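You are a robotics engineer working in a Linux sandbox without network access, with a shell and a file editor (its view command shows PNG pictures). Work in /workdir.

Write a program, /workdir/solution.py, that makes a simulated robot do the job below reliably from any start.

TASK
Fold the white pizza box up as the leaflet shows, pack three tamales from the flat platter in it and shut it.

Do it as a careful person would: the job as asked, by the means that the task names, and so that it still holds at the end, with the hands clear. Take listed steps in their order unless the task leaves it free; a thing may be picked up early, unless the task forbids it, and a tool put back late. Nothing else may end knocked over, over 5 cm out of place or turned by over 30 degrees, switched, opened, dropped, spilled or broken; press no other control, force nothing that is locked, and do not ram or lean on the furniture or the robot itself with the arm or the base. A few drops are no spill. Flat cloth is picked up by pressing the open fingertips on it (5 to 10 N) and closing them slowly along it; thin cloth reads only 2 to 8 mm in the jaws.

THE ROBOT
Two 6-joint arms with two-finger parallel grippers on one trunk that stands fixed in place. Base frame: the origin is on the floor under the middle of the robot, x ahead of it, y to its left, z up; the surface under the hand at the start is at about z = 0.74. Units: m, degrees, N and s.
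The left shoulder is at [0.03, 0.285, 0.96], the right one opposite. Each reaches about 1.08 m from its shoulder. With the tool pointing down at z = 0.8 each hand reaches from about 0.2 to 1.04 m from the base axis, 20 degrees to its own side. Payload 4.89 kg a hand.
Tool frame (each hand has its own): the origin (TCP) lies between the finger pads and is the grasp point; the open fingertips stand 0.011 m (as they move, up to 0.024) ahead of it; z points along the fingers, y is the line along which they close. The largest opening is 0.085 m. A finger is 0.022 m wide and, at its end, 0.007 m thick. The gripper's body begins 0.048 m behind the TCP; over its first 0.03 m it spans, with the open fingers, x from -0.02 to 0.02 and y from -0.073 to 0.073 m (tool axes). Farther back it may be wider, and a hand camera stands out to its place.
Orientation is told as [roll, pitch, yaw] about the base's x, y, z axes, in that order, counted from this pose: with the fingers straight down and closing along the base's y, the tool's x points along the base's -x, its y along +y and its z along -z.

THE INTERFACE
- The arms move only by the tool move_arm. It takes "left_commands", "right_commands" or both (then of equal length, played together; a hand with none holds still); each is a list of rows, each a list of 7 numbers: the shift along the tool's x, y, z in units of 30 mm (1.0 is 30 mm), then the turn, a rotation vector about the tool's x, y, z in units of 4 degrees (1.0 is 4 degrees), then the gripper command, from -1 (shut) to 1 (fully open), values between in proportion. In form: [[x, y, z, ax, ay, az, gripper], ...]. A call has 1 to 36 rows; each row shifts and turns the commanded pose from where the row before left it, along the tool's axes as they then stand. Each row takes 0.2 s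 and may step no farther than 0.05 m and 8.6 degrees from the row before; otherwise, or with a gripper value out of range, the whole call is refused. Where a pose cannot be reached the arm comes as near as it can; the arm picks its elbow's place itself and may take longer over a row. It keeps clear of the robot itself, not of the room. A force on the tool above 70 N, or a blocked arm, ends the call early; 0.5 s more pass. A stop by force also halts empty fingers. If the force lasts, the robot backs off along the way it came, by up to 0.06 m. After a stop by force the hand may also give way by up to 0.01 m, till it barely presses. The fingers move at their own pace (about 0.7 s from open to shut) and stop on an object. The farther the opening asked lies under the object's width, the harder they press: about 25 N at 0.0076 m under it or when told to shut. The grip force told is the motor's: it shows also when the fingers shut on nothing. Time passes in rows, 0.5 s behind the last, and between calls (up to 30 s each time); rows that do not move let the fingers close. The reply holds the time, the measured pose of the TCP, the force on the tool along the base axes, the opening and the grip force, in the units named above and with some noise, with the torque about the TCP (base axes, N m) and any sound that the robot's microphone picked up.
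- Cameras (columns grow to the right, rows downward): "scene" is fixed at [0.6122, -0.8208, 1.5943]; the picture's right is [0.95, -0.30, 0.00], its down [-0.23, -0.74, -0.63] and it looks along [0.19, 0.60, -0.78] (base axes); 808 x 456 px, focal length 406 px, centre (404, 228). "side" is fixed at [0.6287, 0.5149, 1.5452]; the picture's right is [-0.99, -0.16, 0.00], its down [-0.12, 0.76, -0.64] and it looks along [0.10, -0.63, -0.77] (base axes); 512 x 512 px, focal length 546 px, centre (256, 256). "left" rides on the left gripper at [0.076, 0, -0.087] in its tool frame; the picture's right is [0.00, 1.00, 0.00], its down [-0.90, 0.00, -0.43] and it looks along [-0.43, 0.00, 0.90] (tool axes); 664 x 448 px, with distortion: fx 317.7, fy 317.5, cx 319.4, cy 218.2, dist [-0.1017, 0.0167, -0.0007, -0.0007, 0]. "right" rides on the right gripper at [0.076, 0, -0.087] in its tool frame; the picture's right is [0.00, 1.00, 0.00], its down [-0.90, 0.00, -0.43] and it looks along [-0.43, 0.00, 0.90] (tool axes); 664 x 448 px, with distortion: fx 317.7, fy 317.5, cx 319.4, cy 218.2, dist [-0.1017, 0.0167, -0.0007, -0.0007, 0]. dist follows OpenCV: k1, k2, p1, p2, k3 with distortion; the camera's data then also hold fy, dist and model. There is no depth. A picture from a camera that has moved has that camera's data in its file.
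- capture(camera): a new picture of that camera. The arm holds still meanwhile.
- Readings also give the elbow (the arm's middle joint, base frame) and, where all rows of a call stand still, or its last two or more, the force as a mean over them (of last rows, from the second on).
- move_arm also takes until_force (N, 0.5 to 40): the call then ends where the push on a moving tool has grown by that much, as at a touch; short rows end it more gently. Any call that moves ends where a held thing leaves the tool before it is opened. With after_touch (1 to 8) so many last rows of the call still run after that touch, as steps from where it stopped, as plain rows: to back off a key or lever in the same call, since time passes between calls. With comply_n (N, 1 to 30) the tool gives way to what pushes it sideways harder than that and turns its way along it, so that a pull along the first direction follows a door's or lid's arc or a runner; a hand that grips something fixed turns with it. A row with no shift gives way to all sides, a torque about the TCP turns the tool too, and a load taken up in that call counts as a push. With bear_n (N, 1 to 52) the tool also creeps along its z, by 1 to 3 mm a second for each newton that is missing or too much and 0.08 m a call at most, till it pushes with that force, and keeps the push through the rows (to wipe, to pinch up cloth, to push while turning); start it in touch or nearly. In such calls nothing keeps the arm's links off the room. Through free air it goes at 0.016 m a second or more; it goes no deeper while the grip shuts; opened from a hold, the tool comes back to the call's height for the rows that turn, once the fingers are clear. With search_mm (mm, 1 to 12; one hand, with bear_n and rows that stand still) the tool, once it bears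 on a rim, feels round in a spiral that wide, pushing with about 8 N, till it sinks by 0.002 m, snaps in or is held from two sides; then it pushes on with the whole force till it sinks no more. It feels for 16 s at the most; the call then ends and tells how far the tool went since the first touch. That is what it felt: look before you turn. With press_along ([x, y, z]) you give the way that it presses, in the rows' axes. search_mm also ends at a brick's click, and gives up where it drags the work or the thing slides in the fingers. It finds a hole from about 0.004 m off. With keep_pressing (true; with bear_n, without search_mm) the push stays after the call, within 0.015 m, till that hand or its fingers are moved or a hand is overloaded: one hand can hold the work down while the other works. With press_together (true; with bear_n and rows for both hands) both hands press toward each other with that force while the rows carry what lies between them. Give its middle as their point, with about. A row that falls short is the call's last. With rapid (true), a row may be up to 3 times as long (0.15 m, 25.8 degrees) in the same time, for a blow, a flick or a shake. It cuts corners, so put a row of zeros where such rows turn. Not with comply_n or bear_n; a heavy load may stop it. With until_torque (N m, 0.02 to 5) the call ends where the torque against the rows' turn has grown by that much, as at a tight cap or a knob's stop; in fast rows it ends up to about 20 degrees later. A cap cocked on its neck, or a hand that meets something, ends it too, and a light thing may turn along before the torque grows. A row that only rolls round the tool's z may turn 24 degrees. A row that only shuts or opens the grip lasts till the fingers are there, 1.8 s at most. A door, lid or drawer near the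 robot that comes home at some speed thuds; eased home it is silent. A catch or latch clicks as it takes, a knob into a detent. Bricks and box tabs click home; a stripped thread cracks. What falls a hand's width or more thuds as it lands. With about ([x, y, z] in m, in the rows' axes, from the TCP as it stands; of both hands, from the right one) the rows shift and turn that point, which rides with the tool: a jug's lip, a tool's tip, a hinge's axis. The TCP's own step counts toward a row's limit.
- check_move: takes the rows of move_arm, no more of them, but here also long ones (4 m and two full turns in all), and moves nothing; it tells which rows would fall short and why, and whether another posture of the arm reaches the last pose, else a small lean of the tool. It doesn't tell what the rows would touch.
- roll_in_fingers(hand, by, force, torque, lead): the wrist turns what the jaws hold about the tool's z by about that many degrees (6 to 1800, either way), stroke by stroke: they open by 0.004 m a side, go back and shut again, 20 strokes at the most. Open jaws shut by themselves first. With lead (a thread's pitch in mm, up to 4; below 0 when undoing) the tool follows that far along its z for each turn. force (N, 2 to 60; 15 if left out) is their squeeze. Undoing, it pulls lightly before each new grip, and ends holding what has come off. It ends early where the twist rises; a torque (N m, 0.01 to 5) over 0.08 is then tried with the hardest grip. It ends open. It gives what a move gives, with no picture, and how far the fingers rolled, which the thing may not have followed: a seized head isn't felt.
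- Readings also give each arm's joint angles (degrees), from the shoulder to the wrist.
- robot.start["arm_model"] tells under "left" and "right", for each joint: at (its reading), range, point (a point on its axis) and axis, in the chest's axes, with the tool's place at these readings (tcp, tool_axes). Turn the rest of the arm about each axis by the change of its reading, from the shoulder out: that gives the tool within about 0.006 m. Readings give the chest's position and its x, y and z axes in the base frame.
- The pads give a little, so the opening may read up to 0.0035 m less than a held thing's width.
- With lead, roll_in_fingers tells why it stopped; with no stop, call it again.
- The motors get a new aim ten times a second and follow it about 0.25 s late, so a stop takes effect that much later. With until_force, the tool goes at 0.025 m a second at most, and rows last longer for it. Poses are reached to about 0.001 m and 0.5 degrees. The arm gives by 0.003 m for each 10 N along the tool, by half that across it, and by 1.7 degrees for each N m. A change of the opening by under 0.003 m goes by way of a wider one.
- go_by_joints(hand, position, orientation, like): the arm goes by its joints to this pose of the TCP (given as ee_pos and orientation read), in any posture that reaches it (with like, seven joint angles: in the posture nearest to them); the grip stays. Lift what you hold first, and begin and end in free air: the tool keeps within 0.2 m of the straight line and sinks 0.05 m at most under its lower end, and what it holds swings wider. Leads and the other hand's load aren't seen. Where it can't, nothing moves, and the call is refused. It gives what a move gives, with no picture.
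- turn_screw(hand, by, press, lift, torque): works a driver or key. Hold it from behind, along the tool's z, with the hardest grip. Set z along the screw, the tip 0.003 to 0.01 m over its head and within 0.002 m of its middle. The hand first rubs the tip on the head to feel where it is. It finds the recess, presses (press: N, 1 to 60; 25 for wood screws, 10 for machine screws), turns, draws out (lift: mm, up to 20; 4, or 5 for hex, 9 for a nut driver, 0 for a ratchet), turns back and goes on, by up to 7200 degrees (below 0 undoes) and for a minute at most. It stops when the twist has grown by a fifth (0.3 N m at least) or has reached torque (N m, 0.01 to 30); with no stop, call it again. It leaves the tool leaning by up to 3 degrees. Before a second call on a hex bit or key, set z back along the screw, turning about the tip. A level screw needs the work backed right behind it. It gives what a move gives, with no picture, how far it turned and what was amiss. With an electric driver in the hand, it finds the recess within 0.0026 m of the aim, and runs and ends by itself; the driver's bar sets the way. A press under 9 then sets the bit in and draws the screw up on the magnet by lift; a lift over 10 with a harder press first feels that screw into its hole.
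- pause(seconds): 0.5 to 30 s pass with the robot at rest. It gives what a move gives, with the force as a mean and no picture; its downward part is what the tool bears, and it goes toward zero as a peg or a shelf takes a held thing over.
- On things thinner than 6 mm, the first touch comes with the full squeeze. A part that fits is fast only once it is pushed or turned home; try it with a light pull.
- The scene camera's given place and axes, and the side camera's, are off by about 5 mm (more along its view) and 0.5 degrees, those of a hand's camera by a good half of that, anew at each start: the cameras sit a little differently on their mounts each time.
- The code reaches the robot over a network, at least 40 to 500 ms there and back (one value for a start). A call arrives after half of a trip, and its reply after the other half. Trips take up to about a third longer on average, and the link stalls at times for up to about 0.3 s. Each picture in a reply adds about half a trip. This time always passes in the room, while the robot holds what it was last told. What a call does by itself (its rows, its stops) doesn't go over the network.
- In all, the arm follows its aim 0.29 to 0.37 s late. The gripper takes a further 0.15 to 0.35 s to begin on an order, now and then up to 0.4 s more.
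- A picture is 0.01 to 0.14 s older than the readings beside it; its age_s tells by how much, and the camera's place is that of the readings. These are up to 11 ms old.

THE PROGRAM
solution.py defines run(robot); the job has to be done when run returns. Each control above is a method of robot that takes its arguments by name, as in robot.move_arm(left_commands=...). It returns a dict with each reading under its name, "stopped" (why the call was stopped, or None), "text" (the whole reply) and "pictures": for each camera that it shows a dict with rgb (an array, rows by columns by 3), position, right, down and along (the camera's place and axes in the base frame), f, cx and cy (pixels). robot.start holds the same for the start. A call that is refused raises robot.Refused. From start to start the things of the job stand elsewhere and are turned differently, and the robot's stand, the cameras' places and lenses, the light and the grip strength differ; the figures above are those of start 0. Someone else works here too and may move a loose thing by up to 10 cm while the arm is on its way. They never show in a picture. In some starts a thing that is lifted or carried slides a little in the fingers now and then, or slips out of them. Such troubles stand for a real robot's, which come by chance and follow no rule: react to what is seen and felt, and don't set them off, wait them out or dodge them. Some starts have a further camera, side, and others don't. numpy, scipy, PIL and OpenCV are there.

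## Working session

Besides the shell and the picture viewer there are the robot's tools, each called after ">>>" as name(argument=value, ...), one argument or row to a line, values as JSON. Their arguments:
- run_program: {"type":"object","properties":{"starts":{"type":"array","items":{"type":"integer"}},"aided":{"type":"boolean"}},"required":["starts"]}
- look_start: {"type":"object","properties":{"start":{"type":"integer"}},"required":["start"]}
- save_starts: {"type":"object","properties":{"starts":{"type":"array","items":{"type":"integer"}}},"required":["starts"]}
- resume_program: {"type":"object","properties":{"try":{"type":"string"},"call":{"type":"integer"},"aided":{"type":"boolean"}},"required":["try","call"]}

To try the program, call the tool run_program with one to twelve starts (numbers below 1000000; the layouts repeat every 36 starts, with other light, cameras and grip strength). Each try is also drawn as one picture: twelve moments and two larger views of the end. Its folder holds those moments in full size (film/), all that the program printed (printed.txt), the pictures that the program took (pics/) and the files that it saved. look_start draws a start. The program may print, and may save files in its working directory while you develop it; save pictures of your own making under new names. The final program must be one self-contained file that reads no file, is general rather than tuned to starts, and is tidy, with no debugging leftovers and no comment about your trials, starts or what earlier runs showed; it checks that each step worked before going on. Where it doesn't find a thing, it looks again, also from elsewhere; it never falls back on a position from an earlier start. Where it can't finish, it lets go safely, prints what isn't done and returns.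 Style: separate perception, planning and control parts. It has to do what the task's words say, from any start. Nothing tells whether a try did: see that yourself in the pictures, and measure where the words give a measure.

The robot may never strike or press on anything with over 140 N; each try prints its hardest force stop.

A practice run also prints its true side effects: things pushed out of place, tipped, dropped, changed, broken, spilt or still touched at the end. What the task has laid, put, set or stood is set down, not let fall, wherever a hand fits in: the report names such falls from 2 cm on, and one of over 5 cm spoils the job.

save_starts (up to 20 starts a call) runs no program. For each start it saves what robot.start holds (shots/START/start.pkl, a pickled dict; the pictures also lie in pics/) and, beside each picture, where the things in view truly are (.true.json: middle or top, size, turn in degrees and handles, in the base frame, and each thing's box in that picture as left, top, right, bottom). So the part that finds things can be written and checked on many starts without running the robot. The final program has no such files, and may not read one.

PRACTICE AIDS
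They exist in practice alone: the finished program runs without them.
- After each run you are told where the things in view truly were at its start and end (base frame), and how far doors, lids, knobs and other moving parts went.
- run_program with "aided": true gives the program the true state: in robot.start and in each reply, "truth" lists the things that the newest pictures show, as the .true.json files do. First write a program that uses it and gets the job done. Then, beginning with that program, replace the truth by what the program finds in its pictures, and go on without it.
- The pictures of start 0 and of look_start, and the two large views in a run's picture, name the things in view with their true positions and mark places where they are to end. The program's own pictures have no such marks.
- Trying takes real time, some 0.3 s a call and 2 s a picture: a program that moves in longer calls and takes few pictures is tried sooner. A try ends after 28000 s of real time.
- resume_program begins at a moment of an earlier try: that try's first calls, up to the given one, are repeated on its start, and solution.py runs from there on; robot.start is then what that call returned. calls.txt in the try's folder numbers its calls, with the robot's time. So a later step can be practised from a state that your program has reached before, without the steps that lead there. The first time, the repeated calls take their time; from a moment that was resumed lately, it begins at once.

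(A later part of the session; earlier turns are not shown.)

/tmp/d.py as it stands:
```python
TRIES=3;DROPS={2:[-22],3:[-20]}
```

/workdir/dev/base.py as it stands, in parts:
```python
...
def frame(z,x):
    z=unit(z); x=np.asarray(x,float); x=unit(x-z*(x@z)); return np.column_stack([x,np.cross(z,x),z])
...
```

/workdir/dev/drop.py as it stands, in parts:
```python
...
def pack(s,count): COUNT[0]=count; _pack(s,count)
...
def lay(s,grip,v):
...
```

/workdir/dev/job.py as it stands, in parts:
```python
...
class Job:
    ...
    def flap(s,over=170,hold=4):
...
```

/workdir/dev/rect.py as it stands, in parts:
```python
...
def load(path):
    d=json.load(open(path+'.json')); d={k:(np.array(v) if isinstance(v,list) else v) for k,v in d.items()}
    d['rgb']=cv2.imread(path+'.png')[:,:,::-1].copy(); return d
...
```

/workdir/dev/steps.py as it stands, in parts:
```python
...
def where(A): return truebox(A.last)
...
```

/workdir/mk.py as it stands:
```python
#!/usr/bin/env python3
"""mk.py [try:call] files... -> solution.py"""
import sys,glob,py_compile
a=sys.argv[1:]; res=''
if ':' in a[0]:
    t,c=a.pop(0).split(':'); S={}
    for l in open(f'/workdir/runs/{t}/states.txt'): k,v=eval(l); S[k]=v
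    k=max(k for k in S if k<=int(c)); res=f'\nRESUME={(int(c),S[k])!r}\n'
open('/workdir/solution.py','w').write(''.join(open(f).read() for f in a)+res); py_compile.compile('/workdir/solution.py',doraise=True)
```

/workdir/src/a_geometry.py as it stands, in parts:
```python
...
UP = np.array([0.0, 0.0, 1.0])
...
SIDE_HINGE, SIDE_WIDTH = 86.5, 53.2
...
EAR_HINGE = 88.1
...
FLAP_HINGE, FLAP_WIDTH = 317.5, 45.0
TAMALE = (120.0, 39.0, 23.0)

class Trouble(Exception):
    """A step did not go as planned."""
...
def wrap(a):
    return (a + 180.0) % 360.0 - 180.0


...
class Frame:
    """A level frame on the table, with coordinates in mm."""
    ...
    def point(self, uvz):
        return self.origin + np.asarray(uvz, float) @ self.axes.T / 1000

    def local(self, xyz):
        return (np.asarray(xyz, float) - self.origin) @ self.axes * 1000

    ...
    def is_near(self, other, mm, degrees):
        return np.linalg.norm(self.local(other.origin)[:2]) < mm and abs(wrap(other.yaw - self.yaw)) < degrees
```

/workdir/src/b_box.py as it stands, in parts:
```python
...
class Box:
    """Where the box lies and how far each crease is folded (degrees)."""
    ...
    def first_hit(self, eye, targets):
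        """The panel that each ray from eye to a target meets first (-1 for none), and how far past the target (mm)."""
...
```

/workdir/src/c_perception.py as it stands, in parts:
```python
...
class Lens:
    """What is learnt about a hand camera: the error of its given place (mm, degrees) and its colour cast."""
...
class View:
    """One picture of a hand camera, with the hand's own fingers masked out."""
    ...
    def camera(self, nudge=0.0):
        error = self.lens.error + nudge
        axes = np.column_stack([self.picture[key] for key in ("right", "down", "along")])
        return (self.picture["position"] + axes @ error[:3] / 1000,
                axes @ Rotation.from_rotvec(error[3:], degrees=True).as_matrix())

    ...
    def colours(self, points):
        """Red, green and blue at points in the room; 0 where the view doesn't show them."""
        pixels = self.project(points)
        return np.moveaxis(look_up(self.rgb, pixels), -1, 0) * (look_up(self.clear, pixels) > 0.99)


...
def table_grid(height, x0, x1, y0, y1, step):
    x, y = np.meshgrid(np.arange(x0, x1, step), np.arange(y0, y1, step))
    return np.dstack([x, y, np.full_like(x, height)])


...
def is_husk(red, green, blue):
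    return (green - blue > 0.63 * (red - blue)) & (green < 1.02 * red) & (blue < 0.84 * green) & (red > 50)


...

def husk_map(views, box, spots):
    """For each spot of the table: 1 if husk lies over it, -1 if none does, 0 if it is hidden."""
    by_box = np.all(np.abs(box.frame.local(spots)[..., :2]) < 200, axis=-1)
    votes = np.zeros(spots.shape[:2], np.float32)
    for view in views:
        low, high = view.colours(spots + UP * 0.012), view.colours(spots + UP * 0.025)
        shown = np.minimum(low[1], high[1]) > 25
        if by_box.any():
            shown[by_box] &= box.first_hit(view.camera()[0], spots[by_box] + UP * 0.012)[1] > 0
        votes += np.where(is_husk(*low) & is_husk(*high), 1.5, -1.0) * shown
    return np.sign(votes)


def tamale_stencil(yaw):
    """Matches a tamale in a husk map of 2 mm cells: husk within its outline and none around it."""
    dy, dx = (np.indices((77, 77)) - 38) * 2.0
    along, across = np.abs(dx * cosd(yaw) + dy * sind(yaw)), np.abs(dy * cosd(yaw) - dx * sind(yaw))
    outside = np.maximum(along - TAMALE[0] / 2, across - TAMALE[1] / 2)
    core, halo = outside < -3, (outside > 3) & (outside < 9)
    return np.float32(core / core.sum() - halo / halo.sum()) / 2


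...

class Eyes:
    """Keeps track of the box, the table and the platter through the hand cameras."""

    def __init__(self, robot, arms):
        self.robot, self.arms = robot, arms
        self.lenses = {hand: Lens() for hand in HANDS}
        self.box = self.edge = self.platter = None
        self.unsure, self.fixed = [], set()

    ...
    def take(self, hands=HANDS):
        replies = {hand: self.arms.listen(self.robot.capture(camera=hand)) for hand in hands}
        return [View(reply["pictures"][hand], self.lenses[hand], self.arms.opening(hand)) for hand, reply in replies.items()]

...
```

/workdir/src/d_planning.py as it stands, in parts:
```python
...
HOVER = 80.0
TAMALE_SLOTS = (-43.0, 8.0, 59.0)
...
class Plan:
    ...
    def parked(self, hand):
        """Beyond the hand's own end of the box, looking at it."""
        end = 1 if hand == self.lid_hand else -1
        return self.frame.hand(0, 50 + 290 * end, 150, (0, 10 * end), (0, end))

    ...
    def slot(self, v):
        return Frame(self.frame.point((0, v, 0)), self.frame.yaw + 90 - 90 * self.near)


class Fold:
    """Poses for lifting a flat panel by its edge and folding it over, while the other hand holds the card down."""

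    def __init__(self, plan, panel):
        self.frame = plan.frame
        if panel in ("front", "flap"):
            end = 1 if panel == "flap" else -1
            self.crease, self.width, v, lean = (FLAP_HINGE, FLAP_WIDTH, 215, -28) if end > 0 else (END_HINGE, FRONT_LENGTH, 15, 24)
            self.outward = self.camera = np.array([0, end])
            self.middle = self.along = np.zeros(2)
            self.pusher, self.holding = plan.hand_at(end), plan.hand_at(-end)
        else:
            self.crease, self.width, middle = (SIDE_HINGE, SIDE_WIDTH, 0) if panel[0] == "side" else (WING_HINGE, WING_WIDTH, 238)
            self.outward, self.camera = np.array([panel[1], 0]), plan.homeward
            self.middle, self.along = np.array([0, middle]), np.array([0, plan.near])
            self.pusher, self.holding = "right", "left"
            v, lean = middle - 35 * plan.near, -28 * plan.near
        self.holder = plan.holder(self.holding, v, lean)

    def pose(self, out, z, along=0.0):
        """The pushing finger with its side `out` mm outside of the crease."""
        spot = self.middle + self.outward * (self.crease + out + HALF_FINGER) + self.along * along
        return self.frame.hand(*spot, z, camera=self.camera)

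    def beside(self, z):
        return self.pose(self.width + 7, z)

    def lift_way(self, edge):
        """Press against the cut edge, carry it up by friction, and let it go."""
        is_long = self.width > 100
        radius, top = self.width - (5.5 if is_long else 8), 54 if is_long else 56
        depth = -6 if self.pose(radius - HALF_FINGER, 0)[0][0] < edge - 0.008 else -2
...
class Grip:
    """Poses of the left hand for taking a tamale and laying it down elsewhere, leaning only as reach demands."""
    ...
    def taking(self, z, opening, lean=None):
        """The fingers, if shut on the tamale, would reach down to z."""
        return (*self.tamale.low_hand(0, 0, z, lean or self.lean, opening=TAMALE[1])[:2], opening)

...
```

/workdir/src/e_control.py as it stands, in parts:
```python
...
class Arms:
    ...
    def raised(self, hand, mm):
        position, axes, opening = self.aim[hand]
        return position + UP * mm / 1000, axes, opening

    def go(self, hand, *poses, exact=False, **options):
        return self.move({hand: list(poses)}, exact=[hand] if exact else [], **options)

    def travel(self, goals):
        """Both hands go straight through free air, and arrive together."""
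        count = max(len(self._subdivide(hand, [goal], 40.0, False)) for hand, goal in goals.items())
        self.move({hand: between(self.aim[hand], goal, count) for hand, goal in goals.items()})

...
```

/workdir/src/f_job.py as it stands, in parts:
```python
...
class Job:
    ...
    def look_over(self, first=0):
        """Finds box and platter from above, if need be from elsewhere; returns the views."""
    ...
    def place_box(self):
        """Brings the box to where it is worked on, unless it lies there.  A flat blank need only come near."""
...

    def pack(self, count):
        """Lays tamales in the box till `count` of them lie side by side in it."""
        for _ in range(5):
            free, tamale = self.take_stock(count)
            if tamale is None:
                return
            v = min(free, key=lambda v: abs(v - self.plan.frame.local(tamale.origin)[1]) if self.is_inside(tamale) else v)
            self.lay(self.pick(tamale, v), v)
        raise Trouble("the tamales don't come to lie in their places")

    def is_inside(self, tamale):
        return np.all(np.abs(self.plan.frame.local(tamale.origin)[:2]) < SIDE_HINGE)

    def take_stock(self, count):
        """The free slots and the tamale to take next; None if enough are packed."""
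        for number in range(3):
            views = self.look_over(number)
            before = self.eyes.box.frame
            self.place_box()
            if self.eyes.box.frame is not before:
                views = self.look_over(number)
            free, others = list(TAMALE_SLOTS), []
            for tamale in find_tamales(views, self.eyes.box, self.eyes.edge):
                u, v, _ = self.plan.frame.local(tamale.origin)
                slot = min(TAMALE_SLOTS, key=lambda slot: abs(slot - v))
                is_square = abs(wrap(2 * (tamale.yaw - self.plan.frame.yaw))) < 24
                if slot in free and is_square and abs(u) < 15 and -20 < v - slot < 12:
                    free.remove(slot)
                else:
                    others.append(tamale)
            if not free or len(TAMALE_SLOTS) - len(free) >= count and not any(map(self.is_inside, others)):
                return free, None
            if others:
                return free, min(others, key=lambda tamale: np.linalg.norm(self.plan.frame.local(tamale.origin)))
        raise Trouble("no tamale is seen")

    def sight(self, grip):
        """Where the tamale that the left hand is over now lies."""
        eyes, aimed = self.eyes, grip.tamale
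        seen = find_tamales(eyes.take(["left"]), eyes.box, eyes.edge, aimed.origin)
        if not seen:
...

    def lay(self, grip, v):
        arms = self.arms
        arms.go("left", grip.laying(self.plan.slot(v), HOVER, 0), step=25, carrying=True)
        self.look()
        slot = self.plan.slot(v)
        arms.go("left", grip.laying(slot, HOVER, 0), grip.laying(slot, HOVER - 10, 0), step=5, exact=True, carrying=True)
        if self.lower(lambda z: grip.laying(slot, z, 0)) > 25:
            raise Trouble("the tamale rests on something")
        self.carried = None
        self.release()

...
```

>>> resume_program(
  try="051_start3785",
  call=219,
  aided=true,
)

```text
start 3785: the program ran to its end; ended at 730 s after 128 calls; force stops 0; side effects: tamale was dropped, not set down; tamale was let fall 7 cm into its place; picture: runs/054_start3785/film.png
truly, at the start (base frame, m): white pizza box middle [0.78, 0.052, 0.741], turned 175.0 degrees; tamale middle [0.982, 0.244, 0.759], turned -162.0 degrees; white pizza box inside top [0.78, 0.051, 0.743], turned 175.0 degrees; tamale middle [0.964, 0.317, 0.759], turned -168.0 degrees; tamale middle [0.946, 0.389, 0.759], turned -163.0 degrees; white pizza box right lid wing middle [0.657, -0.172, 0.741], turned to 0.0 degrees (shut 90.0, open 0.0); white pizza box right back ear middle [0.657, -0.055, 0.741], turned to 0.0 degrees (shut 90.0, open 0.0); white pizza box lid middle [0.759, -0.178, 0.741], turned to -0.0 degrees (shut 90.0, open 0.0); white pizza box right side middle [0.667, 0.062, 0.741], turned to -0.0 degrees (shut 90.0, open 0.0); white pizza box back wall middle [0.769, -0.066, 0.741], turned to -0.0 degrees (shut 90.0, open 0.0); white pizza box lid flap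 middle [0.75, -0.286, 0.741], turned to 0.0 degrees (shut 90.0, open 0.0); white pizza box inner wall middle [0.796, 0.229, 0.741], turned to -0.0 degrees (shut 90.0, open 0.0); white pizza box right front ear middle [0.678, 0.179, 0.741], turned to -0.0 degrees (shut 90.0, open 0.0); white pizza box wall top middle [0.793, 0.2, 0.741], turned to -0.0 degrees (shut 90.0, open 0.0); white pizza box front wall middle [0.791, 0.17, 0.741], turned to -0.0 degrees (shut 90.0, open 0.0); white pizza box left lid wing middle [0.861, -0.191, 0.741], turned to 0.0 degrees (shut 90.0, open 0.0)
truly, at the end (base frame, m): white pizza box middle [0.769, -0.083, 0.741], turned 180.0 degrees; tamale middle [0.773, -0.043, 0.754], turned 180.0 degrees; white pizza box inside top [0.769, -0.084, 0.743], turned 180.0 degrees; tamale middle [0.77, -0.147, 0.754], turned 179.0 degrees; tamale middle [0.778, -0.108, 0.754], turned 179.0 degrees; white pizza box right back ear middle [0.711, -0.169, 0.768], turned to 93.1 degrees (shut 90.0, open 0.0); white pizza box right side middle [0.682, -0.082, 0.768], turned to 89.6 degrees (shut 90.0, open 0.0); white pizza box wall top middle [0.77, 0.006, 0.794], turned to 92.6 degrees (shut 90.0, open 0.0); white pizza box left back ear middle [0.826, -0.171, 0.768], turned to 90.7 degrees (shut 90.0, open 0.0); white pizza box left side middle [0.856, -0.083, 0.768], turned to 89.6 degrees (shut 90.0, open 0.0); white pizza box inner wall middle [0.77, 0.002, 0.768], turned to 86.6 degrees (shut 90.0, open 0.0); white pizza box front wall middle [0.77, 0.009, 0.768], turned to 89.5 degrees (shut 90.0, open 0.0); white pizza box back wall middle [0.768, -0.201, 0.742], turned to 0.0 degrees (shut 90.0, open 0.0); white pizza box right lid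 wing middle [0.688, -0.317, 0.762], turned to 96.1 degrees (shut 90.0, open 0.0); white pizza box lid middle [0.767, -0.314, 0.742], turned to -0.0 degrees (shut 90.0, open 0.0); white pizza box left lid wing middle [0.849, -0.318, 0.762], turned to 92.1 degrees (shut 90.0, open 0.0)
truly, parts that move: white pizza box right lid wing turns from 90 (shut) to 0 (open) degrees: 0 at the start, 0 to 96.2 on the way, 96.1 at the end; white pizza box right back ear turns from 90 (shut) to 0 (open) degrees: 0 at the start, 0 to 93.1 on the way, 93.1 at the end; white pizza box lid turns from 90 (shut) to 0 (open) degrees: -0 at the start, -0 to -0 on the way, -0 at the end; white pizza box right side turns from 90 (shut) to 0 (open) degrees: -0 at the start, -0 to 89.6 on the way, 89.6 at the end; white pizza box back wall turns from 90 (shut) to 0 (open) degrees: -0 at the start, -0 to -0 on the way, 0 at the end; white pizza box lid flap turns from 90 (shut) to 0 (open) degrees: 0 at the start, 0 to 50.8 on the way, 50.7 at the end; white pizza box inner wall turns from 90 (shut) to 0 (open) degrees: -0 at the start, -0 to 86.6 on the way, 86.6 at the end; white pizza box right front ear turns from 90 (shut) to 0 (open) degrees: -0 at the start, -0 to 89.6 on the way, 89.6 at the end
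Trouble in packing the second tamale: injected drop
Trouble in packing the third tamale: injected drop
Trouble in packing the third tamale: a finger met something on the way down
Trouble in packing the third tamale: a finger met something on the way down
FAILED packing the third tamale
```

```bash
cd /workdir && cp old/solution_050.py solution.py; cat > dev/dl.sh <<'EOF'
#!/bin/bash
grep -v -E " look |heard|== pack|TROUBLE inj" /workdir/runs/$1_*/log.txt | sed 's/ | .*//' | cut -c1-150
EOF
chmod +x dev/dl.sh; dev/dl.sh 054
```

```text
#6 495s tamales 964,313,12[1, 3, 0] 980,240,18[3, 3, 0] 946,388,16[0, 2, 1]
#8 500s tamales 982,241,18[1, 2, 0] 949,390,17[-3, 0, 0] 972,318,13[-8, 1, -1]
#11 505s tamales 981,242,19[1, 2, -1] 949,390,15[-3, -1, 2]
#21 528s {'stopped': "stopped in row 7 (left hand): the force on the tool changed by as much as was asked; the commanded pose now lies on the row's li
#24 533s LAID [(-4, -40, 14, 0, 0), (-193, -401, 19, 12, 0), (-174, -473, 19, 17, 0)]
#27 537s tamales 775,-46,-1[-2, 3, 1] 964,314,12[1, 3, 0] 948,387,18[-1, 2, -1]
#30 542s tamales 775,-46,-1[-2, 3, 1] 963,314,12[1, 3, 0] 947,388,17[-1, 1, 0]
#32 547s tamales 981,288,12[-2, 2, 1] 953,389,15[-6, 2, 2]
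#34 549s tamales 980,288,12[0, 2, 1] 950,389,15[-4, 2, 2]
#37 554s tamales 949,389,16[-3, 1, 1] 980,289,12[-1, 2, 1]
#45 573s DROPPED -22 [(-4, -40, 14, 0, 0), (-21, 36, 14, 2, 180), (-174, -473, 19, 17, 0)]
#55 588s tamales 775,-46,-1[-2, 3, 1] 791,-122,2[0, 3, 0] 946,387,16[0, 2, 1]
#57 594s tamales 791,-121,1[-1, 2, 1] 778,-47,-3[-6, 4, 3]
#60 599s tamales 779,-47,-3[-6, 4, 3] 791,-121,1[-1, 2, 1]
#69 617s {'stopped': "stopped in row 7 (left hand): the force on the tool changed by as much as was asked; the commanded pose now lies on the row's li
#72 622s LAID [(-4, -40, 14, 0, 0), (-1, 61, 14, 0, 180), (-174, -473, 19, 17, 0)]
#75 625s tamales 774,-46,-1[-1, 3, 1] 773,-146,-1[-3, 2, 1] 946,388,17[0, 1, 0]
#78 628s tamales 775,-46,-1[-2, 3, 1] 773,-146,-1[-3, 2, 1] 946,389,16[0, 1, 1]
#80 634s tamales 947,388,17[-1, 2, 0]
#83 638s tamales 947,387,17[0, 2, 0]
#91 657s DROPPED -20 [(-4, -40, 14, 0, 0), (-1, 63, 14, -1, 180), (-9, 25, 14, -1, 180)]
#100 671s tamales 775,-46,-1[-2, 3, 1] 783,-112,176[5, -4, 3] 771,-152,175[1, -6, 4]
#102 677s tamales 778,-47,-2[-6, 4, 2] 785,-111,175[7, -2, 4] 778,-152,172[9, -5, 7]
#105 682s tamales 778,-47,-3[-5, 3, 3] 784,-110,175[6, -1, 4] 779,-153,171[10, -5, 8]
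#106 686s {'stopped': "stopped in row 11 (left hand): the force on the tool changed by as much as was asked; the commanded pose now lies on the row's 
#106 686s TROUBLE a finger met something on the way down
#115 699s tamales 775,-46,-1[-2, 3, 1] 783,-112,176[6, -4, 3] 772,-152,174[2, -5, 5]
#117 705s tamales 779,-47,-2[-7, 4, 2] 784,-110,176[7, -2, 3] 779,-152,172[10, -4, 7]
#120 711s tamales 779,-47,-3[-7, 4, 3] 784,-110,176[7, -1, 3] 780,-152,172[10, -4, 7]
#121 715s {'stopped': "stopped in row 11 (left hand): the force on the tool changed by as much as was asked; the commanded pose now lies on the row's 
#121 715s TROUBLE a finger met something on the way down
#128 729s END [(-4, -40, 14, 0, 0), (-1, 64, 14, -1, 180), (-9, 25, 14, -1, 180)]
```

```bash
cd /workdir && for n in $(ls runs | cut -d_ -f1 | uniq); do c=$(ls runs/${n}_*/look_*.pkl 2>/dev/null | wc -l); [ $c -gt 0 ] && echo -n "$n:$c "; done; echo; cat dev/vt.py | head -40
python3 - <<'EOF'
import glob,re,numpy as np,collections
D=collections.defaultdict(list)
for f in glob.glob('/workdir/runs/0[34]*/log.txt'):
    box=None;prev=''
    for l in open(f):
        m=re.search(r' look (-?\d+),(-?\d+),(-?\d+)',l)
        if m: box=list(map(float,m.groups()))
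        if ' tamales' in l and ' look ' in prev:
            T=[list(map(float,x)) for x in re.findall(r' (-?\d+),(-?\d+),(-?\d+)',l)]
            a=np.radians(box[2]); R=np.array([[np.cos(a),-np.sin(a)],[np.sin(a),np.cos(a)]])
            I=sorted([(*((np.array(t[:2])-box[:2])@R),(t[2]-box[2]+90)%180-90) for t in T],key=lambda p:p[1]); I=[p for p in I if max(abs(p[0]),abs(p[1]))<86]
            for k,p in enumerate(I): D[len(I),k].append(p)
        prev=l
for k in sorted(D):
    a=np.array(D[k]); print(k,len(a),'u',np.percentile(a[:,0],[0,50,100]).round(),'v',np.percentile(a[:,1],[0,5,50,95,100]).round(),'yaw',np.percentile(a[:,2],[0,100]).round())
EOF
python3 - <<'EOF'
import pickle,cv2,numpy as np
ims=[]
for f in ('053_start3785/tam_089','053_start3785/tam_091','054_start3785/tam_105'):
    vs=pickle.load(open(f'/workdir/runs/{f}.pkl','rb'))[0]
    ims+=[cv2.imdecode(v[0]['rgb'],1)[...,::-1] for v in vs]
cv2.imwrite('/tmp/a.png',np.vstack([np.hstack(ims[:2]),np.hstack(ims[2:])]))
EOF
```

```text
028:144 029:246 030:175 031:376 032:550 033:551 036:236 041:89 047:182 048:153 049:153 
import sys,time,pickle,glob,json; np=None
for _f in ('src/a_geometry.py','src/b_box.py','src/c_perception.py'): exec(open('/workdir/'+_f).read())
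np.set_printoptions(precision=2,suppress=True,linewidth=160)
NM={'right side':('side',1),'left side':('side',-1),'right front ear':('ear',1,-1),'left front ear':('ear',-1,-1),'right back ear':('ear',1,1),'left back ear':('ear',-1,1),'front wall':'front','wall top':'top','inner wall':'inner','back wall':'back','lid':'lid','right lid wing':('wing',1),'left lid wing':('wing',-1),'lid flap':'flap'}
PIV={'right side':(86.5,0),'left side':(-86.5,0),'front wall':(0,-91.6),'back wall':(0,91.6)}
def tbox(truths,prev=None):
    T={t['name'][16:]:t for tr in truths for t in tr if t['name'].startswith('white pizza box')}
    ang=dict(prev.angles) if prev else {}
    ang.update({NM[n]:t['now'] for n,t in T.items() if n in NM})
    if '' not in T: return Box(prev.frame,ang)
    a=[(0,0)];b=[T['']['centre'][:2]]
    for n,uv in PIV.items():
        if n in T: a.append(uv); b.append(T[n]['pivot'][:2])
    if 'lid' in T and abs(ang.get('back',0))<2:
        for n,uv in {'lid':(0,144.6),'lid flap':(0,317.5)}.items():
            if n in T and abs(ang['lid'])<2: a.append(uv); b.append(T[n]['pivot'][:2])
    a=np.array(a)/1000; b=np.array(b); y0=np.radians(T['']['yaw'])
    H=(a-a.mean(0)).T@(b-b.mean(0))+0.005*np.array([[np.cos(y0),np.sin(y0)],[0,0]])
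    y=np.arctan2(H[0,1]-H[1,0],H[0,0]+H[1,1]); R=np.array([[np.cos(y),-np.sin(y)],[np.sin(y),np.cos(y)]])
    return Box(Frame([*(b.mean(0)-R@a.mean(0)),0.74],np.degrees(y)),ang)
def err(b,t): return np.array([*t.frame.local(b.frame.origin)[:2],wrap(b.frame.yaw-t.frame.yaw)])
def draw(view,box,sc=1.5,reach=1.0):
    im=view.picture['rgb'].copy(); im=(im*(0.6+0.4*view.clear[...,None])).astype(np.uint8); im=cv2.resize(im,None,fx=sc,fy=sc,interpolation=cv2.INTER_CUBIC); r=Rims(view,box); o,f=r.measure(reach)
    for p,ok,c in zip(r.pixels,f,BLANK.is_cut[r.rim]): cv2.circle(im,tuple(np.int32(((p+.5)*sc-.5)*16)),20,((0,255,0) if c else (0,200,255)) if ok else (255,0,0),-1,cv2.LINE_AA,4)
    return im
def sheet(F,cols,path='/workdir/pics/a.png'):
    F=F+[F[0]*0]*(-len(F)%cols); cv2.imwrite(path,np.vstack([np.hstack(F[i:i+cols]) for i in range(0,len(F),cols)])[:,:,::-1])
(1, 0) 96 u [-6. -2.  2.] v [-45. -45. -41. -38. -38.] yaw [-2.  2.]
(2, 0) 98 u [-7. -2.  4.] v [-51. -50. -46. -41. -40.] yaw [-4.  4.]
(2, 1) 98 u [-6. -1.  4.] v [ 6.  6.  8. 10. 12.] yaw [-5.  1.]
(3, 0) 50 u [-7. -3.  3.] v [-51. -50. -45. -40. -38.] yaw [-6.  1.]
(3, 1) 50 u [-6. -1.  4.] v [-5. -4.  2.  8. 10.] yaw [-3.  2.]
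(3, 2) 50 u [-6. -1.  3.] v [55. 56. 58. 60. 60.] yaw [-4.  2.]
```

View /tmp/a.png

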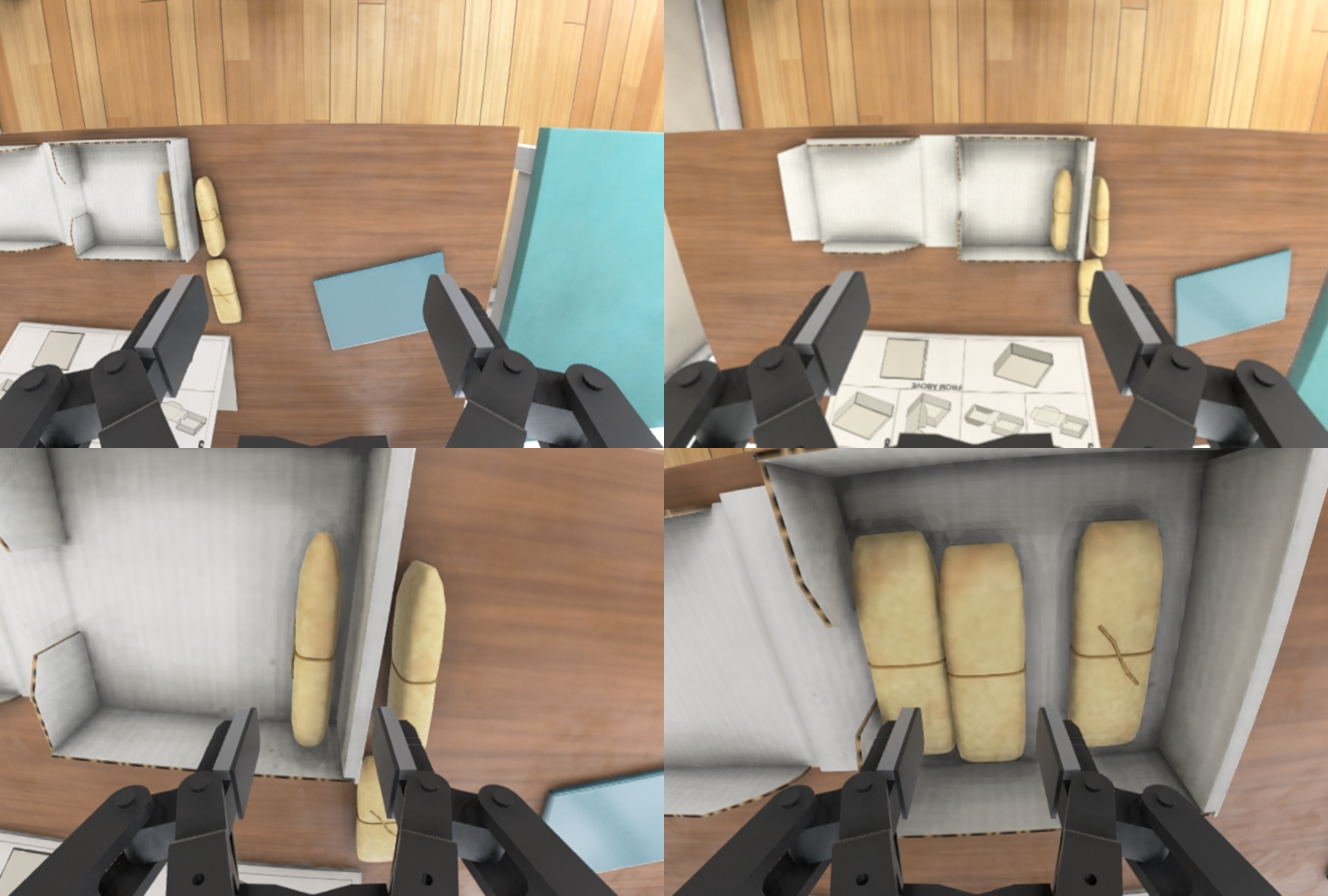

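```bash
cd /workdir && python3 - <<'EOF'
import re
def sub(f,a,b):
    s=open(f).read(); assert s.count(a)==1,(f,a[:60],s.count(a)); open(f,'w').write(s.replace(a,b))
f='src/c_perception.py'
s=open(f).read()
a=s.index('def husk_map'); b=s.index('class Eyes')
s=s[:a]+'''class Tamale(Frame):
    """Where a tamale lies, with u along its length."""

    def __init__(self, origin, yaw, is_on_edge):
        super().__init__(origin, yaw)
        self.is_on_edge = is_on_edge

    def outside(self, points):
        """How far (mm) points lie outside of its outline."""
        size = np.array([TAMALE_LENGTH, TAMALE_THICK if self.is_on_edge else TAMALE_WIDTH])
        return np.max(np.abs(self.local(points)[..., :2]) - size / 2, axis=-1)


def husk_map(views, box, spots, height):
    """For each spot of the table: 1 if husk of that height (mm) lies over it, -1 if none does, 0 if it is hidden."""
    by_box = np.all(np.abs(box.frame.local(spots)[..., :2]) < 200, axis=-1)
    middles, tops = spots + UP * (height + 1) / 2000, spots + UP * (height + 2) / 1000
    votes = np.zeros(spots.shape[:2], np.float32)
    for view in views:
        low, high = view.colours(middles), view.colours(tops)
        shown = np.minimum(low[1], high[1]) > 25
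        if by_box.any():
            shown[by_box] &= box.first_hit(view.camera()[0], middles[by_box])[1] > 0
        votes += np.where(is_husk(*low) & is_husk(*high), 1.5, -1.0) * shown
    return np.sign(votes)


def tamale_stencil(yaw, is_on_edge):
    """Matches a tamale in a husk map of 2 mm cells: husk within its outline and none around it."""
    outside = Tamale((0, 0, 0), yaw, is_on_edge).outside(table_grid(0, -0.076, 0.077, -0.076, 0.077, 0.002))
    core, halo = outside < -3, (outside > 3) & (outside < 9)
    return np.float32(core / core.sum() - halo / halo.sum()) / 2


def find_tamales(views, box, edge, around=None):
    """The tamales in view, flat or on edge; the clearest first."""
    bounds = (edge, 1.15, -0.7, 0.5) if around is None else np.add(np.repeat(around[:2], 2), (-0.2, 0.2, -0.2, 0.2))
    spots = table_grid(box.frame.origin[2], *bounds, 0.002)
    maps = np.array([husk_map(views, box, spots, height) for height in (TAMALE_THICK, TAMALE_WIDTH)])
    maps *= spots[..., 0] > edge + 0.005
    found, yaws = [], np.arange(0, 180, 7.5)
    while len(found) < 8:
        scores = np.array([[cv2.filter2D(votes, -1, tamale_stencil(yaw, is_on_edge), borderType=cv2.BORDER_CONSTANT)
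                            for yaw in yaws] for is_on_edge, votes in enumerate(maps)])
        if scores.max() < 0.55:
            break
        is_on_edge, best, *peak = np.unravel_index(scores.argmax(), scores.shape)
        tamale, votes = Tamale(spots[tuple(peak)], yaws[best], is_on_edge), maps[is_on_edge]
        DBG.append([scores[k][:, tamale.outside(spots) < 0].max().round(2) for k in (0, 1)])
        for _ in range(2):
            outside = tamale.outside(spots)
            husk = tamale.local(spots[((votes > 0) & (outside < 4)) | ((votes == 0) & (outside < 0))])[:, :2]
            (uu, uv), (_, vv) = np.cov(husk.T)
            askew = np.degrees(np.arctan2(2 * uv, uu - vv)) / 2
            tamale = Tamale(tamale.point((*husk.mean(axis=0), 0)), tamale.yaw + askew, is_on_edge)
        found.append(tamale)
        maps[:, outside < 7] = -1
    return found


'''+s[b:]
open(f,'w').write(s)
sub('src/a_geometry.py','TAMALE = (120.0, 39.0, 23.0)','TAMALE_LENGTH, TAMALE_WIDTH, TAMALE_THICK = 120.0, 39.0, 23.0')
s=open('src/d_planning.py').read().replace('TAMALE[1]','TAMALE_WIDTH'); open('src/d_planning.py','w').write(s)
EOF
grep -n "TAMALE\[" src/*.py
cat > dev/tt.py <<'EOF'
import sys,pickle,glob,re,time
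for _f in ('src/a_geometry.py','src/b_box.py','src/c_perception.py'): exec(open('/workdir/'+_f).read())
DBG=[]
def mkviews(vs):
    out=[]
    for p,e,t,o in vs:
        l=Lens(); l.error,l.tint=e,t; out.append(View({**p,'rgb':cv2.imdecode(p['rgb'],1)},l,o))
    return out
def cases(pats):
    for pat in pats:
        for d in sorted(glob.glob(f'/workdir/runs/{pat}_*')):
            T=sorted(glob.glob(d+'/tam_*.pkl'))
            for f in T:
                vs,b,edge,ar,tr=pickle.load(open(f,'rb')); yield f,mkviews(vs),Box(Frame(b[0],b[1]),b[2]),edge,ar,tr
            if T: continue
            L=open(d+'/log.txt').read().splitlines()
            for p,l in zip(L,L[1:]):
                if ' tamales' in l and ' look ' in p:
                    f=d+'/look_%03d.pkl'%int(l.split()[0][1:]); r=pickle.load(open(f,'rb')); b=r[5]
                    yield f,mkviews(r[0]),Box(Frame(b[0],b[1]),b[2]),b[0][0]-0.1,None,r[6]
S={0:[],1:[]}; n=0; t0=time.time()
for f,views,box,edge,ar,tr in cases(sys.argv[1:]):
    DBG.clear(); out=find_tamales(views,box,edge,ar); tr=[t for t in tr.values() if t['name']=='tamale']; n+=1
    for i,t in enumerate(out):
        d=DBG[i] if DBG else (0,0)
        k=min(tr,key=lambda a:np.hypot(*(t.origin[:2]-a['centre'][:2])),default=None)
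        if k is None: continue
        e=np.round([*t.local(k['centre'])[:2],wrap(2*(k['yaw']-t.yaw))/2]); te=int(45<k.get('tilt',0)<135)
        main=ar is None or np.linalg.norm(t.origin-ar)<0.025
        if main: S[te].append(d[1]-d[0])
        if te!=t.is_on_edge or abs(e[1])>8 or (te and main): print(f[14:],'near' if ar is not None else 'over','main' if main else '','true',te,'saw',int(t.is_on_edge),[round(float(x),2) for x in d],e)
for k in S:
    if S[k]: print(k,len(S[k]),np.percentile(S[k],[0,5,50,95,100]).round(2))
print(n,'cases',(time.time()-t0)/n)
EOF
python3 dev/tt.py 053 054 031 032 033 036 2>&1 | tail -50
```

```text
053_start3785/tam_066.pkl over main true 1 saw 1 [0.51, 0.61] [-5.  1. -0.]
053_start3785/tam_089.pkl over main true 1 saw 1 [0.6, 0.83] [-6.  3. -2.]
053_start3785/tam_089.pkl over main true 1 saw 1 [0.51, 0.6] [-5.  1. -1.]
053_start3785/tam_091.pkl near main true 1 saw 1 [0.36, 0.69] [-7.  4. -2.]
053_start3785/tam_100.pkl over main true 1 saw 1 [0.6, 0.84] [-5.  4. -1.]
053_start3785/tam_100.pkl over main true 1 saw 1 [0.51, 0.6] [-5.  1. -0.]
053_start3785/tam_102.pkl near main true 1 saw 1 [0.38, 0.69] [-7.  4. -2.]
053_start3785/tam_112.pkl over main true 1 saw 1 [0.61, 0.86] [-4.  4. -1.]
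053_start3785/tam_112.pkl over main true 1 saw 1 [0.51, 0.6] [-5.  1. -0.]
053_start3785/tam_114.pkl near main true 1 saw 1 [0.37, 0.69] [-7.  4. -2.]
053_start3785/tam_124.pkl over main true 1 saw 1 [0.59, 0.83] [-6.  4. -2.]
053_start3785/tam_124.pkl over main true 1 saw 1 [0.5, 0.59] [-5.  1. -1.]
053_start3785/tam_126.pkl near main true 1 saw 1 [0.36, 0.69] [-7.  4. -2.]
054_start3785/tam_102.pkl near main true 0 saw 1 [0.6, 0.61] [-1. -1.  5.]
054_start3785/tam_105.pkl near  true 0 saw 1 [0.56, 0.57] [ 3. -1.  7.]
054_start3785/tam_117.pkl near  true 0 saw 1 [0.6, 0.63] [ 4. -1.  7.]
054_start3785/tam_120.pkl near  true 0 saw 1 [0.56, 0.56] [ 3. -0.  6.]
033_start965/look_238.pkl over main true 0 saw 1 [0.96, 0.97] [ 7. -9. -1.]
033_start965/look_241.pkl over main true 0 saw 1 [0.96, 0.98] [ 7. -9. -1.]
033_start965/look_262.pkl over main true 0 saw 1 [0.97, 0.97] [ 7. -9. -1.]
033_start965/look_265.pkl over main true 0 saw 1 [0.96, 0.99] [ 7. -9. -1.]
0 725 [-0.4  -0.35 -0.3  -0.05  0.03]
1 13 [0.09 0.09 0.24 0.33 0.33]
267 cases 1.833684916799881
```

```bash
cd /workdir && python3 - <<'EOF'
def sub(f,a,b):
    s=open(f).read(); assert s.count(a)==1,(f,a[:60],s.count(a)); open(f,'w').write(s.replace(a,b))
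f='src/c_perception.py'
sub(f,'''        if scores.max() < 0.55:
            break
        is_on_edge, best, *peak = np.unravel_index(scores.argmax(), scores.shape)
''','''        scores[scores < 0.55] = 0
        scores[1] *= 0.88  # in doubt a tamale lies flat
        if not scores.any():
            break
        is_on_edge, best, *peak = np.unravel_index(scores.argmax(), scores.shape)
''')
sub(f,'''        DBG.append([scores[k][:, tamale.outside(spots) < 0].max().round(2) for k in (0, 1)])
''','')

f='src/d_planning.py'
sub(f,'''        return Frame(self.frame.point((0, v, 0)), self.frame.yaw + 90 - 90 * self.near)
''','''        return Frame(self.frame.point((0, v, 0)), self.frame.yaw + 90 - 90 * self.near)

    def off_slot(self, tamale, v):
        return abs(self.frame.local(tamale.origin)[1] - v)

    def is_inside(self, tamale):
        return np.all(np.abs(self.frame.local(tamale.origin)[:2]) < SIDE_HINGE)

    def is_stowed(self, tamale):
        """Whether it lies flat and square in the box, out of the way of the lid's wings and flap."""
        u, v, _ = self.frame.local(tamale.origin)
        is_square = abs(wrap(2 * (tamale.yaw - self.frame.yaw))) < 24
        return is_square and not tamale.is_on_edge and abs(u) < 16 and -57 < v < 71

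    def sort_tamales(self, tamales):
        """Those that may stay where they lie in the box, and the slots that they leave free for the others."""
        packed = sorted(filter(self.is_stowed, tamales), key=lambda t: min(self.off_slot(t, v) for v in TAMALE_SLOTS))
        while True:
            free = [v for v in TAMALE_SLOTS if all(self.off_slot(tamale, v) > TAMALE_WIDTH + 4 for tamale in packed)]
            if len(packed) + len(free) >= len(TAMALE_SLOTS):
                return packed, free
            packed.pop()

    def clearing_shift(self, tamale, others, edge):
        """The shift across a tamale that gives the fingers room on both its sides, or rolls it off its edge."""
        def room(side):
            spots = tamale.point([(0, side * mm, 0) for mm in range(100)])
            is_wall = np.abs(np.abs(self.frame.local(spots)[:, :2]).max(axis=1) - EAR_HINGE) < 4
            blocked = np.any([is_wall, spots[:, 0] < edge, *(other.outside(spots) < 0 for other in others)], axis=0)
            return np.argmax([*blocked, True])

        across = np.clip((room(1) - room(-1)) / 2, -30, 30)
        return tamale.axes[:, 1] * (np.copysign(30, across) if tamale.is_on_edge else across) / 1000
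''')

f='src/f_job.py'
s=open(f).read()
a=s.index('    def pack(self'); b=s.index('    def lay(self')
s=s[:a]+'''    def pack(self, count):
        """Lays tamales in the box till `count` of them lie side by side in it."""
        for _ in range(5):
            free, tamale = self.take_stock(count)
            if tamale is None:
                return
            v = min(free, key=lambda v: self.plan.off_slot(tamale, v) if self.plan.is_inside(tamale) else v)
            self.lay(self.pick(tamale, v), v)
        raise Trouble("the tamales don't come to lie in their places")

    def take_stock(self, count):
        """The free slots and the tamale to take next; None if enough are packed."""
        for number in range(3):
            views = self.look_over(number)
            before = self.eyes.box.frame
            self.place_box()
            if self.eyes.box.frame is not before:
                views = self.look_over(number)
            plan, seen = self.plan, find_tamales(views, self.eyes.box, self.eyes.edge)
            packed, free = plan.sort_tamales(seen)
            others = [tamale for tamale in seen if tamale not in packed]
            if not free or len(packed) >= count and not any(map(plan.is_inside, others)):
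                return free, None
            if others:
                return free, min(others, key=lambda tamale: np.linalg.norm(plan.frame.local(tamale.origin)))
        raise Trouble("no tamale is seen")

    def sight(self, grip):
        """The tamales that the left hand's camera shows; the one that the hand is over comes first."""
        eyes, aimed = self.eyes, grip.tamale
        seen = find_tamales(eyes.take(["left"]), eyes.box, eyes.edge, aimed.origin)
        if not seen:
            raise Trouble("the tamale isn't seen from near")
        tamale, *others = sorted(seen, key=lambda other: np.linalg.norm(other.origin - aimed.origin))
        return Tamale(tamale.origin, aimed.yaw + wrap(2 * (tamale.yaw - aimed.yaw)) / 2, tamale.is_on_edge), *others

    def pick(self, tamale, v):
        """Comes over the tamale in two stages, with a look at each, and lifts it; returns the grip."""
        arms, slot = self.arms, self.plan.slot(v)
        opening = 47 if self.plan.is_inside(tamale) else 60
        for _ in range(4):
            grip = Grip(tamale, slot)
            arms.travel({"left": grip.taking(HOVER, opening), "right": self.plan.parked("right")})
            tamale = self.sight(grip)[0]
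            if tamale.is_near(grip.tamale, 10, 8):
                grip = Grip(tamale, slot)
                arms.go("left", grip.taking(HOVER, opening), grip.taking(55, opening), step=15, exact=True)
                tamale = self.sight(grip)[0]
                if tamale.is_near(grip.tamale, 12, 10):
                    break
                arms.go("left", grip.taking(HOVER, opening))
        else:
            raise Trouble("the tamale isn't where the hand comes")
        if tamale.is_on_edge or arms.go("left", grip.taking(10.5, opening), step=4, until_force=6):
            arms.go("left", grip.taking(65, opening), step=15)
            self.draw_clear(grip)
            raise Trouble("the tamale stands on edge" if tamale.is_on_edge else "a finger met something on the way down")
        self.carried = grip
        arms.go("left", *[grip.taking(10.5, 0)] * 4)
        if not 30 < arms.opening("left") < 46:
            raise Trouble("the tamale isn't in the fingers")
        arms.go("left", grip.taking(HOVER, 0), step=15, carrying=True)
        return grip

    def draw_clear(self, grip):
        """Rests the shut fingertips on the tamale under the hand and draws it to where it can be gripped."""
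        arms = self.arms
        tamale, *others = self.sight(grip)
        if not tamale.is_near(grip.tamale, 12, 10):
            return
        arms.go("left", *[grip.taking(65, 0)] * 4)
        if arms.go("left", grip.taking(15, 0), step=2.5, until_force=2.5):
            position, axes, _ = arms.raised("left", -1)
            arms.go("left", (position + self.plan.clearing_shift(tamale, others, self.eyes.edge), axes, 0), step=3)
        arms.go("left", arms.raised("left", 50), step=15)

'''+s[b:]
open(f,'w').write(s)
EOF
python3 dev/tt.py 053 054 033 2>&1 | grep -v "true 1 saw 1" | tail; python3 --version
echo "TRIES=10;DROPS={1:[-103,-90],2:[-84],3:[-20]}" > /tmp/d.py; ./mk.py src/*.py dev/hook.py dev/drop.py /tmp/d.py
```

```text
0 274 [0. 0. 0. 0. 0.]
1 13 [0. 0. 0. 0. 0.]
115 cases 1.5101844621741254
Python 3.13.15
```

>>> resume_program(
  try="051_start3785",
  call=219,
  aided=true,
)

```text
start 3785: the program ran to its end; ended at 922 s after 220 calls; force stops 0; side effects: none; picture: runs/055_start3785/film.png
truly, at the start (base frame, m): white pizza box middle [0.78, 0.052, 0.741], turned 175.0 degrees; tamale middle [0.982, 0.244, 0.759], turned -162.0 degrees; white pizza box inside top [0.78, 0.051, 0.743], turned 175.0 degrees; tamale middle [0.964, 0.317, 0.759], turned -168.0 degrees; tamale middle [0.946, 0.389, 0.759], turned -163.0 degrees; white pizza box right lid wing middle [0.657, -0.172, 0.741], turned to 0.0 degrees (shut 90.0, open 0.0); white pizza box right back ear middle [0.657, -0.055, 0.741], turned to 0.0 degrees (shut 90.0, open 0.0); white pizza box lid middle [0.759, -0.178, 0.741], turned to -0.0 degrees (shut 90.0, open 0.0); white pizza box right side middle [0.667, 0.062, 0.741], turned to -0.0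 degrees (shut 90.0, open 0.0); white pizza box back wall middle [0.769, -0.066, 0.741], turned to -0.0 degrees (shut 90.0, open 0.0); white pizza box lid flap middle [0.75, -0.286, 0.741], turned to 0.0 degrees (shut 90.0, open 0.0); white pizza box inner wall middle [0.796, 0.229, 0.741], turned to -0.0 degrees (shut 90.0, open 0.0); white pizza box right front ear middle [0.678, 0.179, 0.741], turned to -0.0 degrees (shut 90.0, open 0.0); white pizza box wall top middle [0.793, 0.2, 0.741], turned to -0.0 degrees (shut 90.0, open 0.0); white pizza box front wall middle [0.791, 0.17, 0.741], turned to -0.0 degrees (shut 90.0, open 0.0); white pizza box left lid wing middle [0.861, -0.191, 0.741], turned to 0.0 degrees (shut 90.0, open 0.0)
truly, at the end (base frame, m): white pizza box middle [0.774, -0.071, 0.741], turned -180.0 degrees; tamale middle [0.797, -0.024, 0.754], turned -173.0 degrees; white pizza box inside top [0.774, -0.073, 0.743], turned -180.0 degrees; tamale middle [0.964, 0.314, 0.759], turned -169.0 degrees; tamale middle [0.946, 0.389, 0.759], turned -163.0 degrees; white pizza box right back ear middle [0.717, -0.158, 0.768], turned to 93.1 degrees (shut 90.0, open 0.0); white pizza box right side middle [0.687, -0.072, 0.768], turned to 89.6 degrees (shut 90.0, open 0.0); white pizza box wall top middle [0.773, 0.018, 0.794], turned to 92.4 degrees (shut 90.0, open 0.0); white pizza box left back ear middle [0.832, -0.158, 0.768], turned to 90.7 degrees (shut 90.0, open 0.0); white pizza box left side middle [0.86, -0.07, 0.768], turned to 89.5 degrees (shut 90.0, open 0.0); white pizza box inner wall middle [0.773, 0.014, 0.768], turned to 86.8 degrees (shut 90.0, open 0.0); white pizza box front wall middle [0.773, 0.021, 0.768], turned to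 89.5 degrees (shut 90.0, open 0.0); white pizza box back wall middle [0.774, -0.189, 0.741], turned to 0.0 degrees (shut 90.0, open 0.0); white pizza box right lid wing middle [0.695, -0.306, 0.762], turned to 96.1 degrees (shut 90.0, open 0.0); white pizza box lid middle [0.775, -0.302, 0.741], turned to -0.0 degrees (shut 90.0, open 0.0); white pizza box left lid wing middle [0.856, -0.305, 0.762], turned to 92.1 degrees (shut 90.0, open 0.0)
truly, parts that move: white pizza box right lid wing turns from 90 (shut) to 0 (open) degrees: 0 at the start, 0 to 96.2 on the way, 96.1 at the end; white pizza box right back ear turns from 90 (shut) to 0 (open) degrees: 0 at the start, 0 to 93.1 on the way, 93.1 at the end; white pizza box lid turns from 90 (shut) to 0 (open) degrees: -0 at the start, -0 to 0.1 on the way, -0 at the end; white pizza box right side turns from 90 (shut) to 0 (open) degrees: -0 at the start, -0 to 89.6 on the way, 89.6 at the end; white pizza box back wall turns from 90 (shut) to 0 (open) degrees: -0 at the start, -0.1 to -0 on the way, 0 at the end; white pizza box lid flap turns from 90 (shut) to 0 (open) degrees: 0 at the start, 0 to 50.8 on the way, 50.7 at the end; white pizza box inner wall turns from 90 (shut) to 0 (open) degrees: -0 at the start, -0 to 86.8 on the way, 86.8 at the end; white pizza box right front ear turns from 90 (shut) to 0 (open) degrees: -0 at the start, -0 to 89.6 on the way, 89.6 at the end
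Trouble in packing the first tamale: injected drop
Trouble in packing the first tamale: the tamale isn't seen from near
Trouble in packing the first tamale: injected drop
Trouble in packing the first tamale: the tamale rests on something
Trouble in packing the first tamale: a finger met something on the way down
Trouble in packing the first tamale: a finger met something on the way down
Trouble in packing the first tamale: a finger met something on the way down
Trouble in packing the first tamale: a finger met something on the way down
Trouble in packing the first tamale: a finger met something on the way down
Trouble in packing the first tamale: a finger met something on the way down
FAILED packing the first tamale
```

```bash
cd /workdir && cp old/solution_050.py solution.py; sed -i 's/|heard|/|heard|stopped.:|/' dev/dl.sh; dev/dl.sh 055
```

```text
#6 495s tamales 963,313,12[1, 3, 0] 980,240,18[3, 3, 0] 947,388,16[0, 2, 1]
#8 501s tamales 982,241,18[1, 2, 0] 950,390,16[-4, 0, 1] 972,318,13[-8, 1, -1]
#11 507s tamales 981,242,19[1, 2, -1] 949,390,15[-3, 0, 2]
#19 524s DROPPED -103 [(-43, -144, 11, 11, 180), (-193, -402, 19, 12, 0), (-175, -474, 19, 17, 0)]
#29 539s tamales 964,314,12[1, 3, 0] 947,388,17[-1, 1, 0] 814,57,10[-1, 2, 1]
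#31 545s tamales 812,58,10[1, 1, 1]
#33 549s tamales
#33 549s TROUBLE the tamale isn't seen from near
#43 564s tamales 964,314,12[1, 3, 0] 886,100,12[3, 1, -1] 948,388,18[-1, 2, -1]
#45 570s tamales 887,100,11[2, 2, 0]
#48 576s tamales 887,99,11[3, 2, 0]
#56 592s DROPPED -90 [(-41, -87, 67, 3, 178), (-193, -402, 19, 12, 0), (-175, -474, 19, 17, 0)]
#66 607s tamales 963,314,12[1, 3, 0] 946,388,16[0, 1, 1]
#68 613s tamales 964,315,12[0, 3, 0] 952,389,15[-6, 2, 2]
#70 616s tamales 964,315,11[0, 2, 1] 953,389,15[-7, 2, 2]
#79 637s TROUBLE the tamale rests on something
#95 668s tamales 964,311,11[1, 3, 0] 946,388,16[0, 1, 1] 797,-20,6[-1, 2, 0]
#97 674s tamales 798,-20,6[-1, 2, 0]
#100 680s tamales 798,-20,5[-2, 2, 1]
#103 683s tamales 798,-20,5[-2, 2, 1]
#107 696s TROUBLE a finger met something on the way down
#117 710s tamales 964,311,12[1, 3, -1] 946,388,16[0, 1, 1] 797,-21,6[-1, 3, 0]
#119 716s tamales 797,-20,6[-1, 2, 0]
#122 722s tamales 798,-20,6[-2, 2, 0]
#125 725s tamales 799,-18,6[-3, 2, 0]
#129 738s TROUBLE a finger met something on the way down
#139 752s tamales 963,311,11[2, 2, 0] 946,388,17[0, 1, 0] 797,-19,6[-1, 2, 0]
#141 758s tamales 798,-19,6[-1, 2, 0]
#143 762s tamales 798,-18,6[-2, 1, 0]
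#146 765s tamales 799,-16,6[-3, 1, 0]
#150 777s TROUBLE a finger met something on the way down
#159 792s tamales 963,311,11[1, 3, 0] 798,-26,6[-1, 2, 0] 947,388,17[-1, 2, 0]
#161 798s tamales 798,-26,5[-1, 2, 1]
#164 803s tamales 798,-27,2[-1, 3, 4]
#167 809s tamales 797,-25,4[0, 2, 2]
#171 822s TROUBLE a finger met something on the way down
#181 838s tamales 964,311,12[1, 3, -1] 798,-25,6[-1, 2, 0] 946,387,17[0, 2, 0]
#183 844s tamales 798,-25,5[-1, 2, 1]
#185 847s tamales 798,-25,3[-1, 2, 3]
#188 853s tamales 797,-25,4[0, 3, 2]
#192 865s TROUBLE a finger met something on the way down
#202 880s tamales 964,311,11[0, 3, 0] 946,388,16[0, 1, 1] 798,-26,7[-1, 2, 0]
#204 886s tamales 797,-26,6[0, 2, 1]
#207 891s tamales 798,-27,3[-1, 3, 4]
#210 897s tamales 797,-26,4[0, 2, 3]
#214 910s TROUBLE a finger met something on the way down
#220 921s END [(-24, -47, 14, 7, 180), (-193, -384, 19, 11, 0), (-175, -459, 19, 17, 0)]
```

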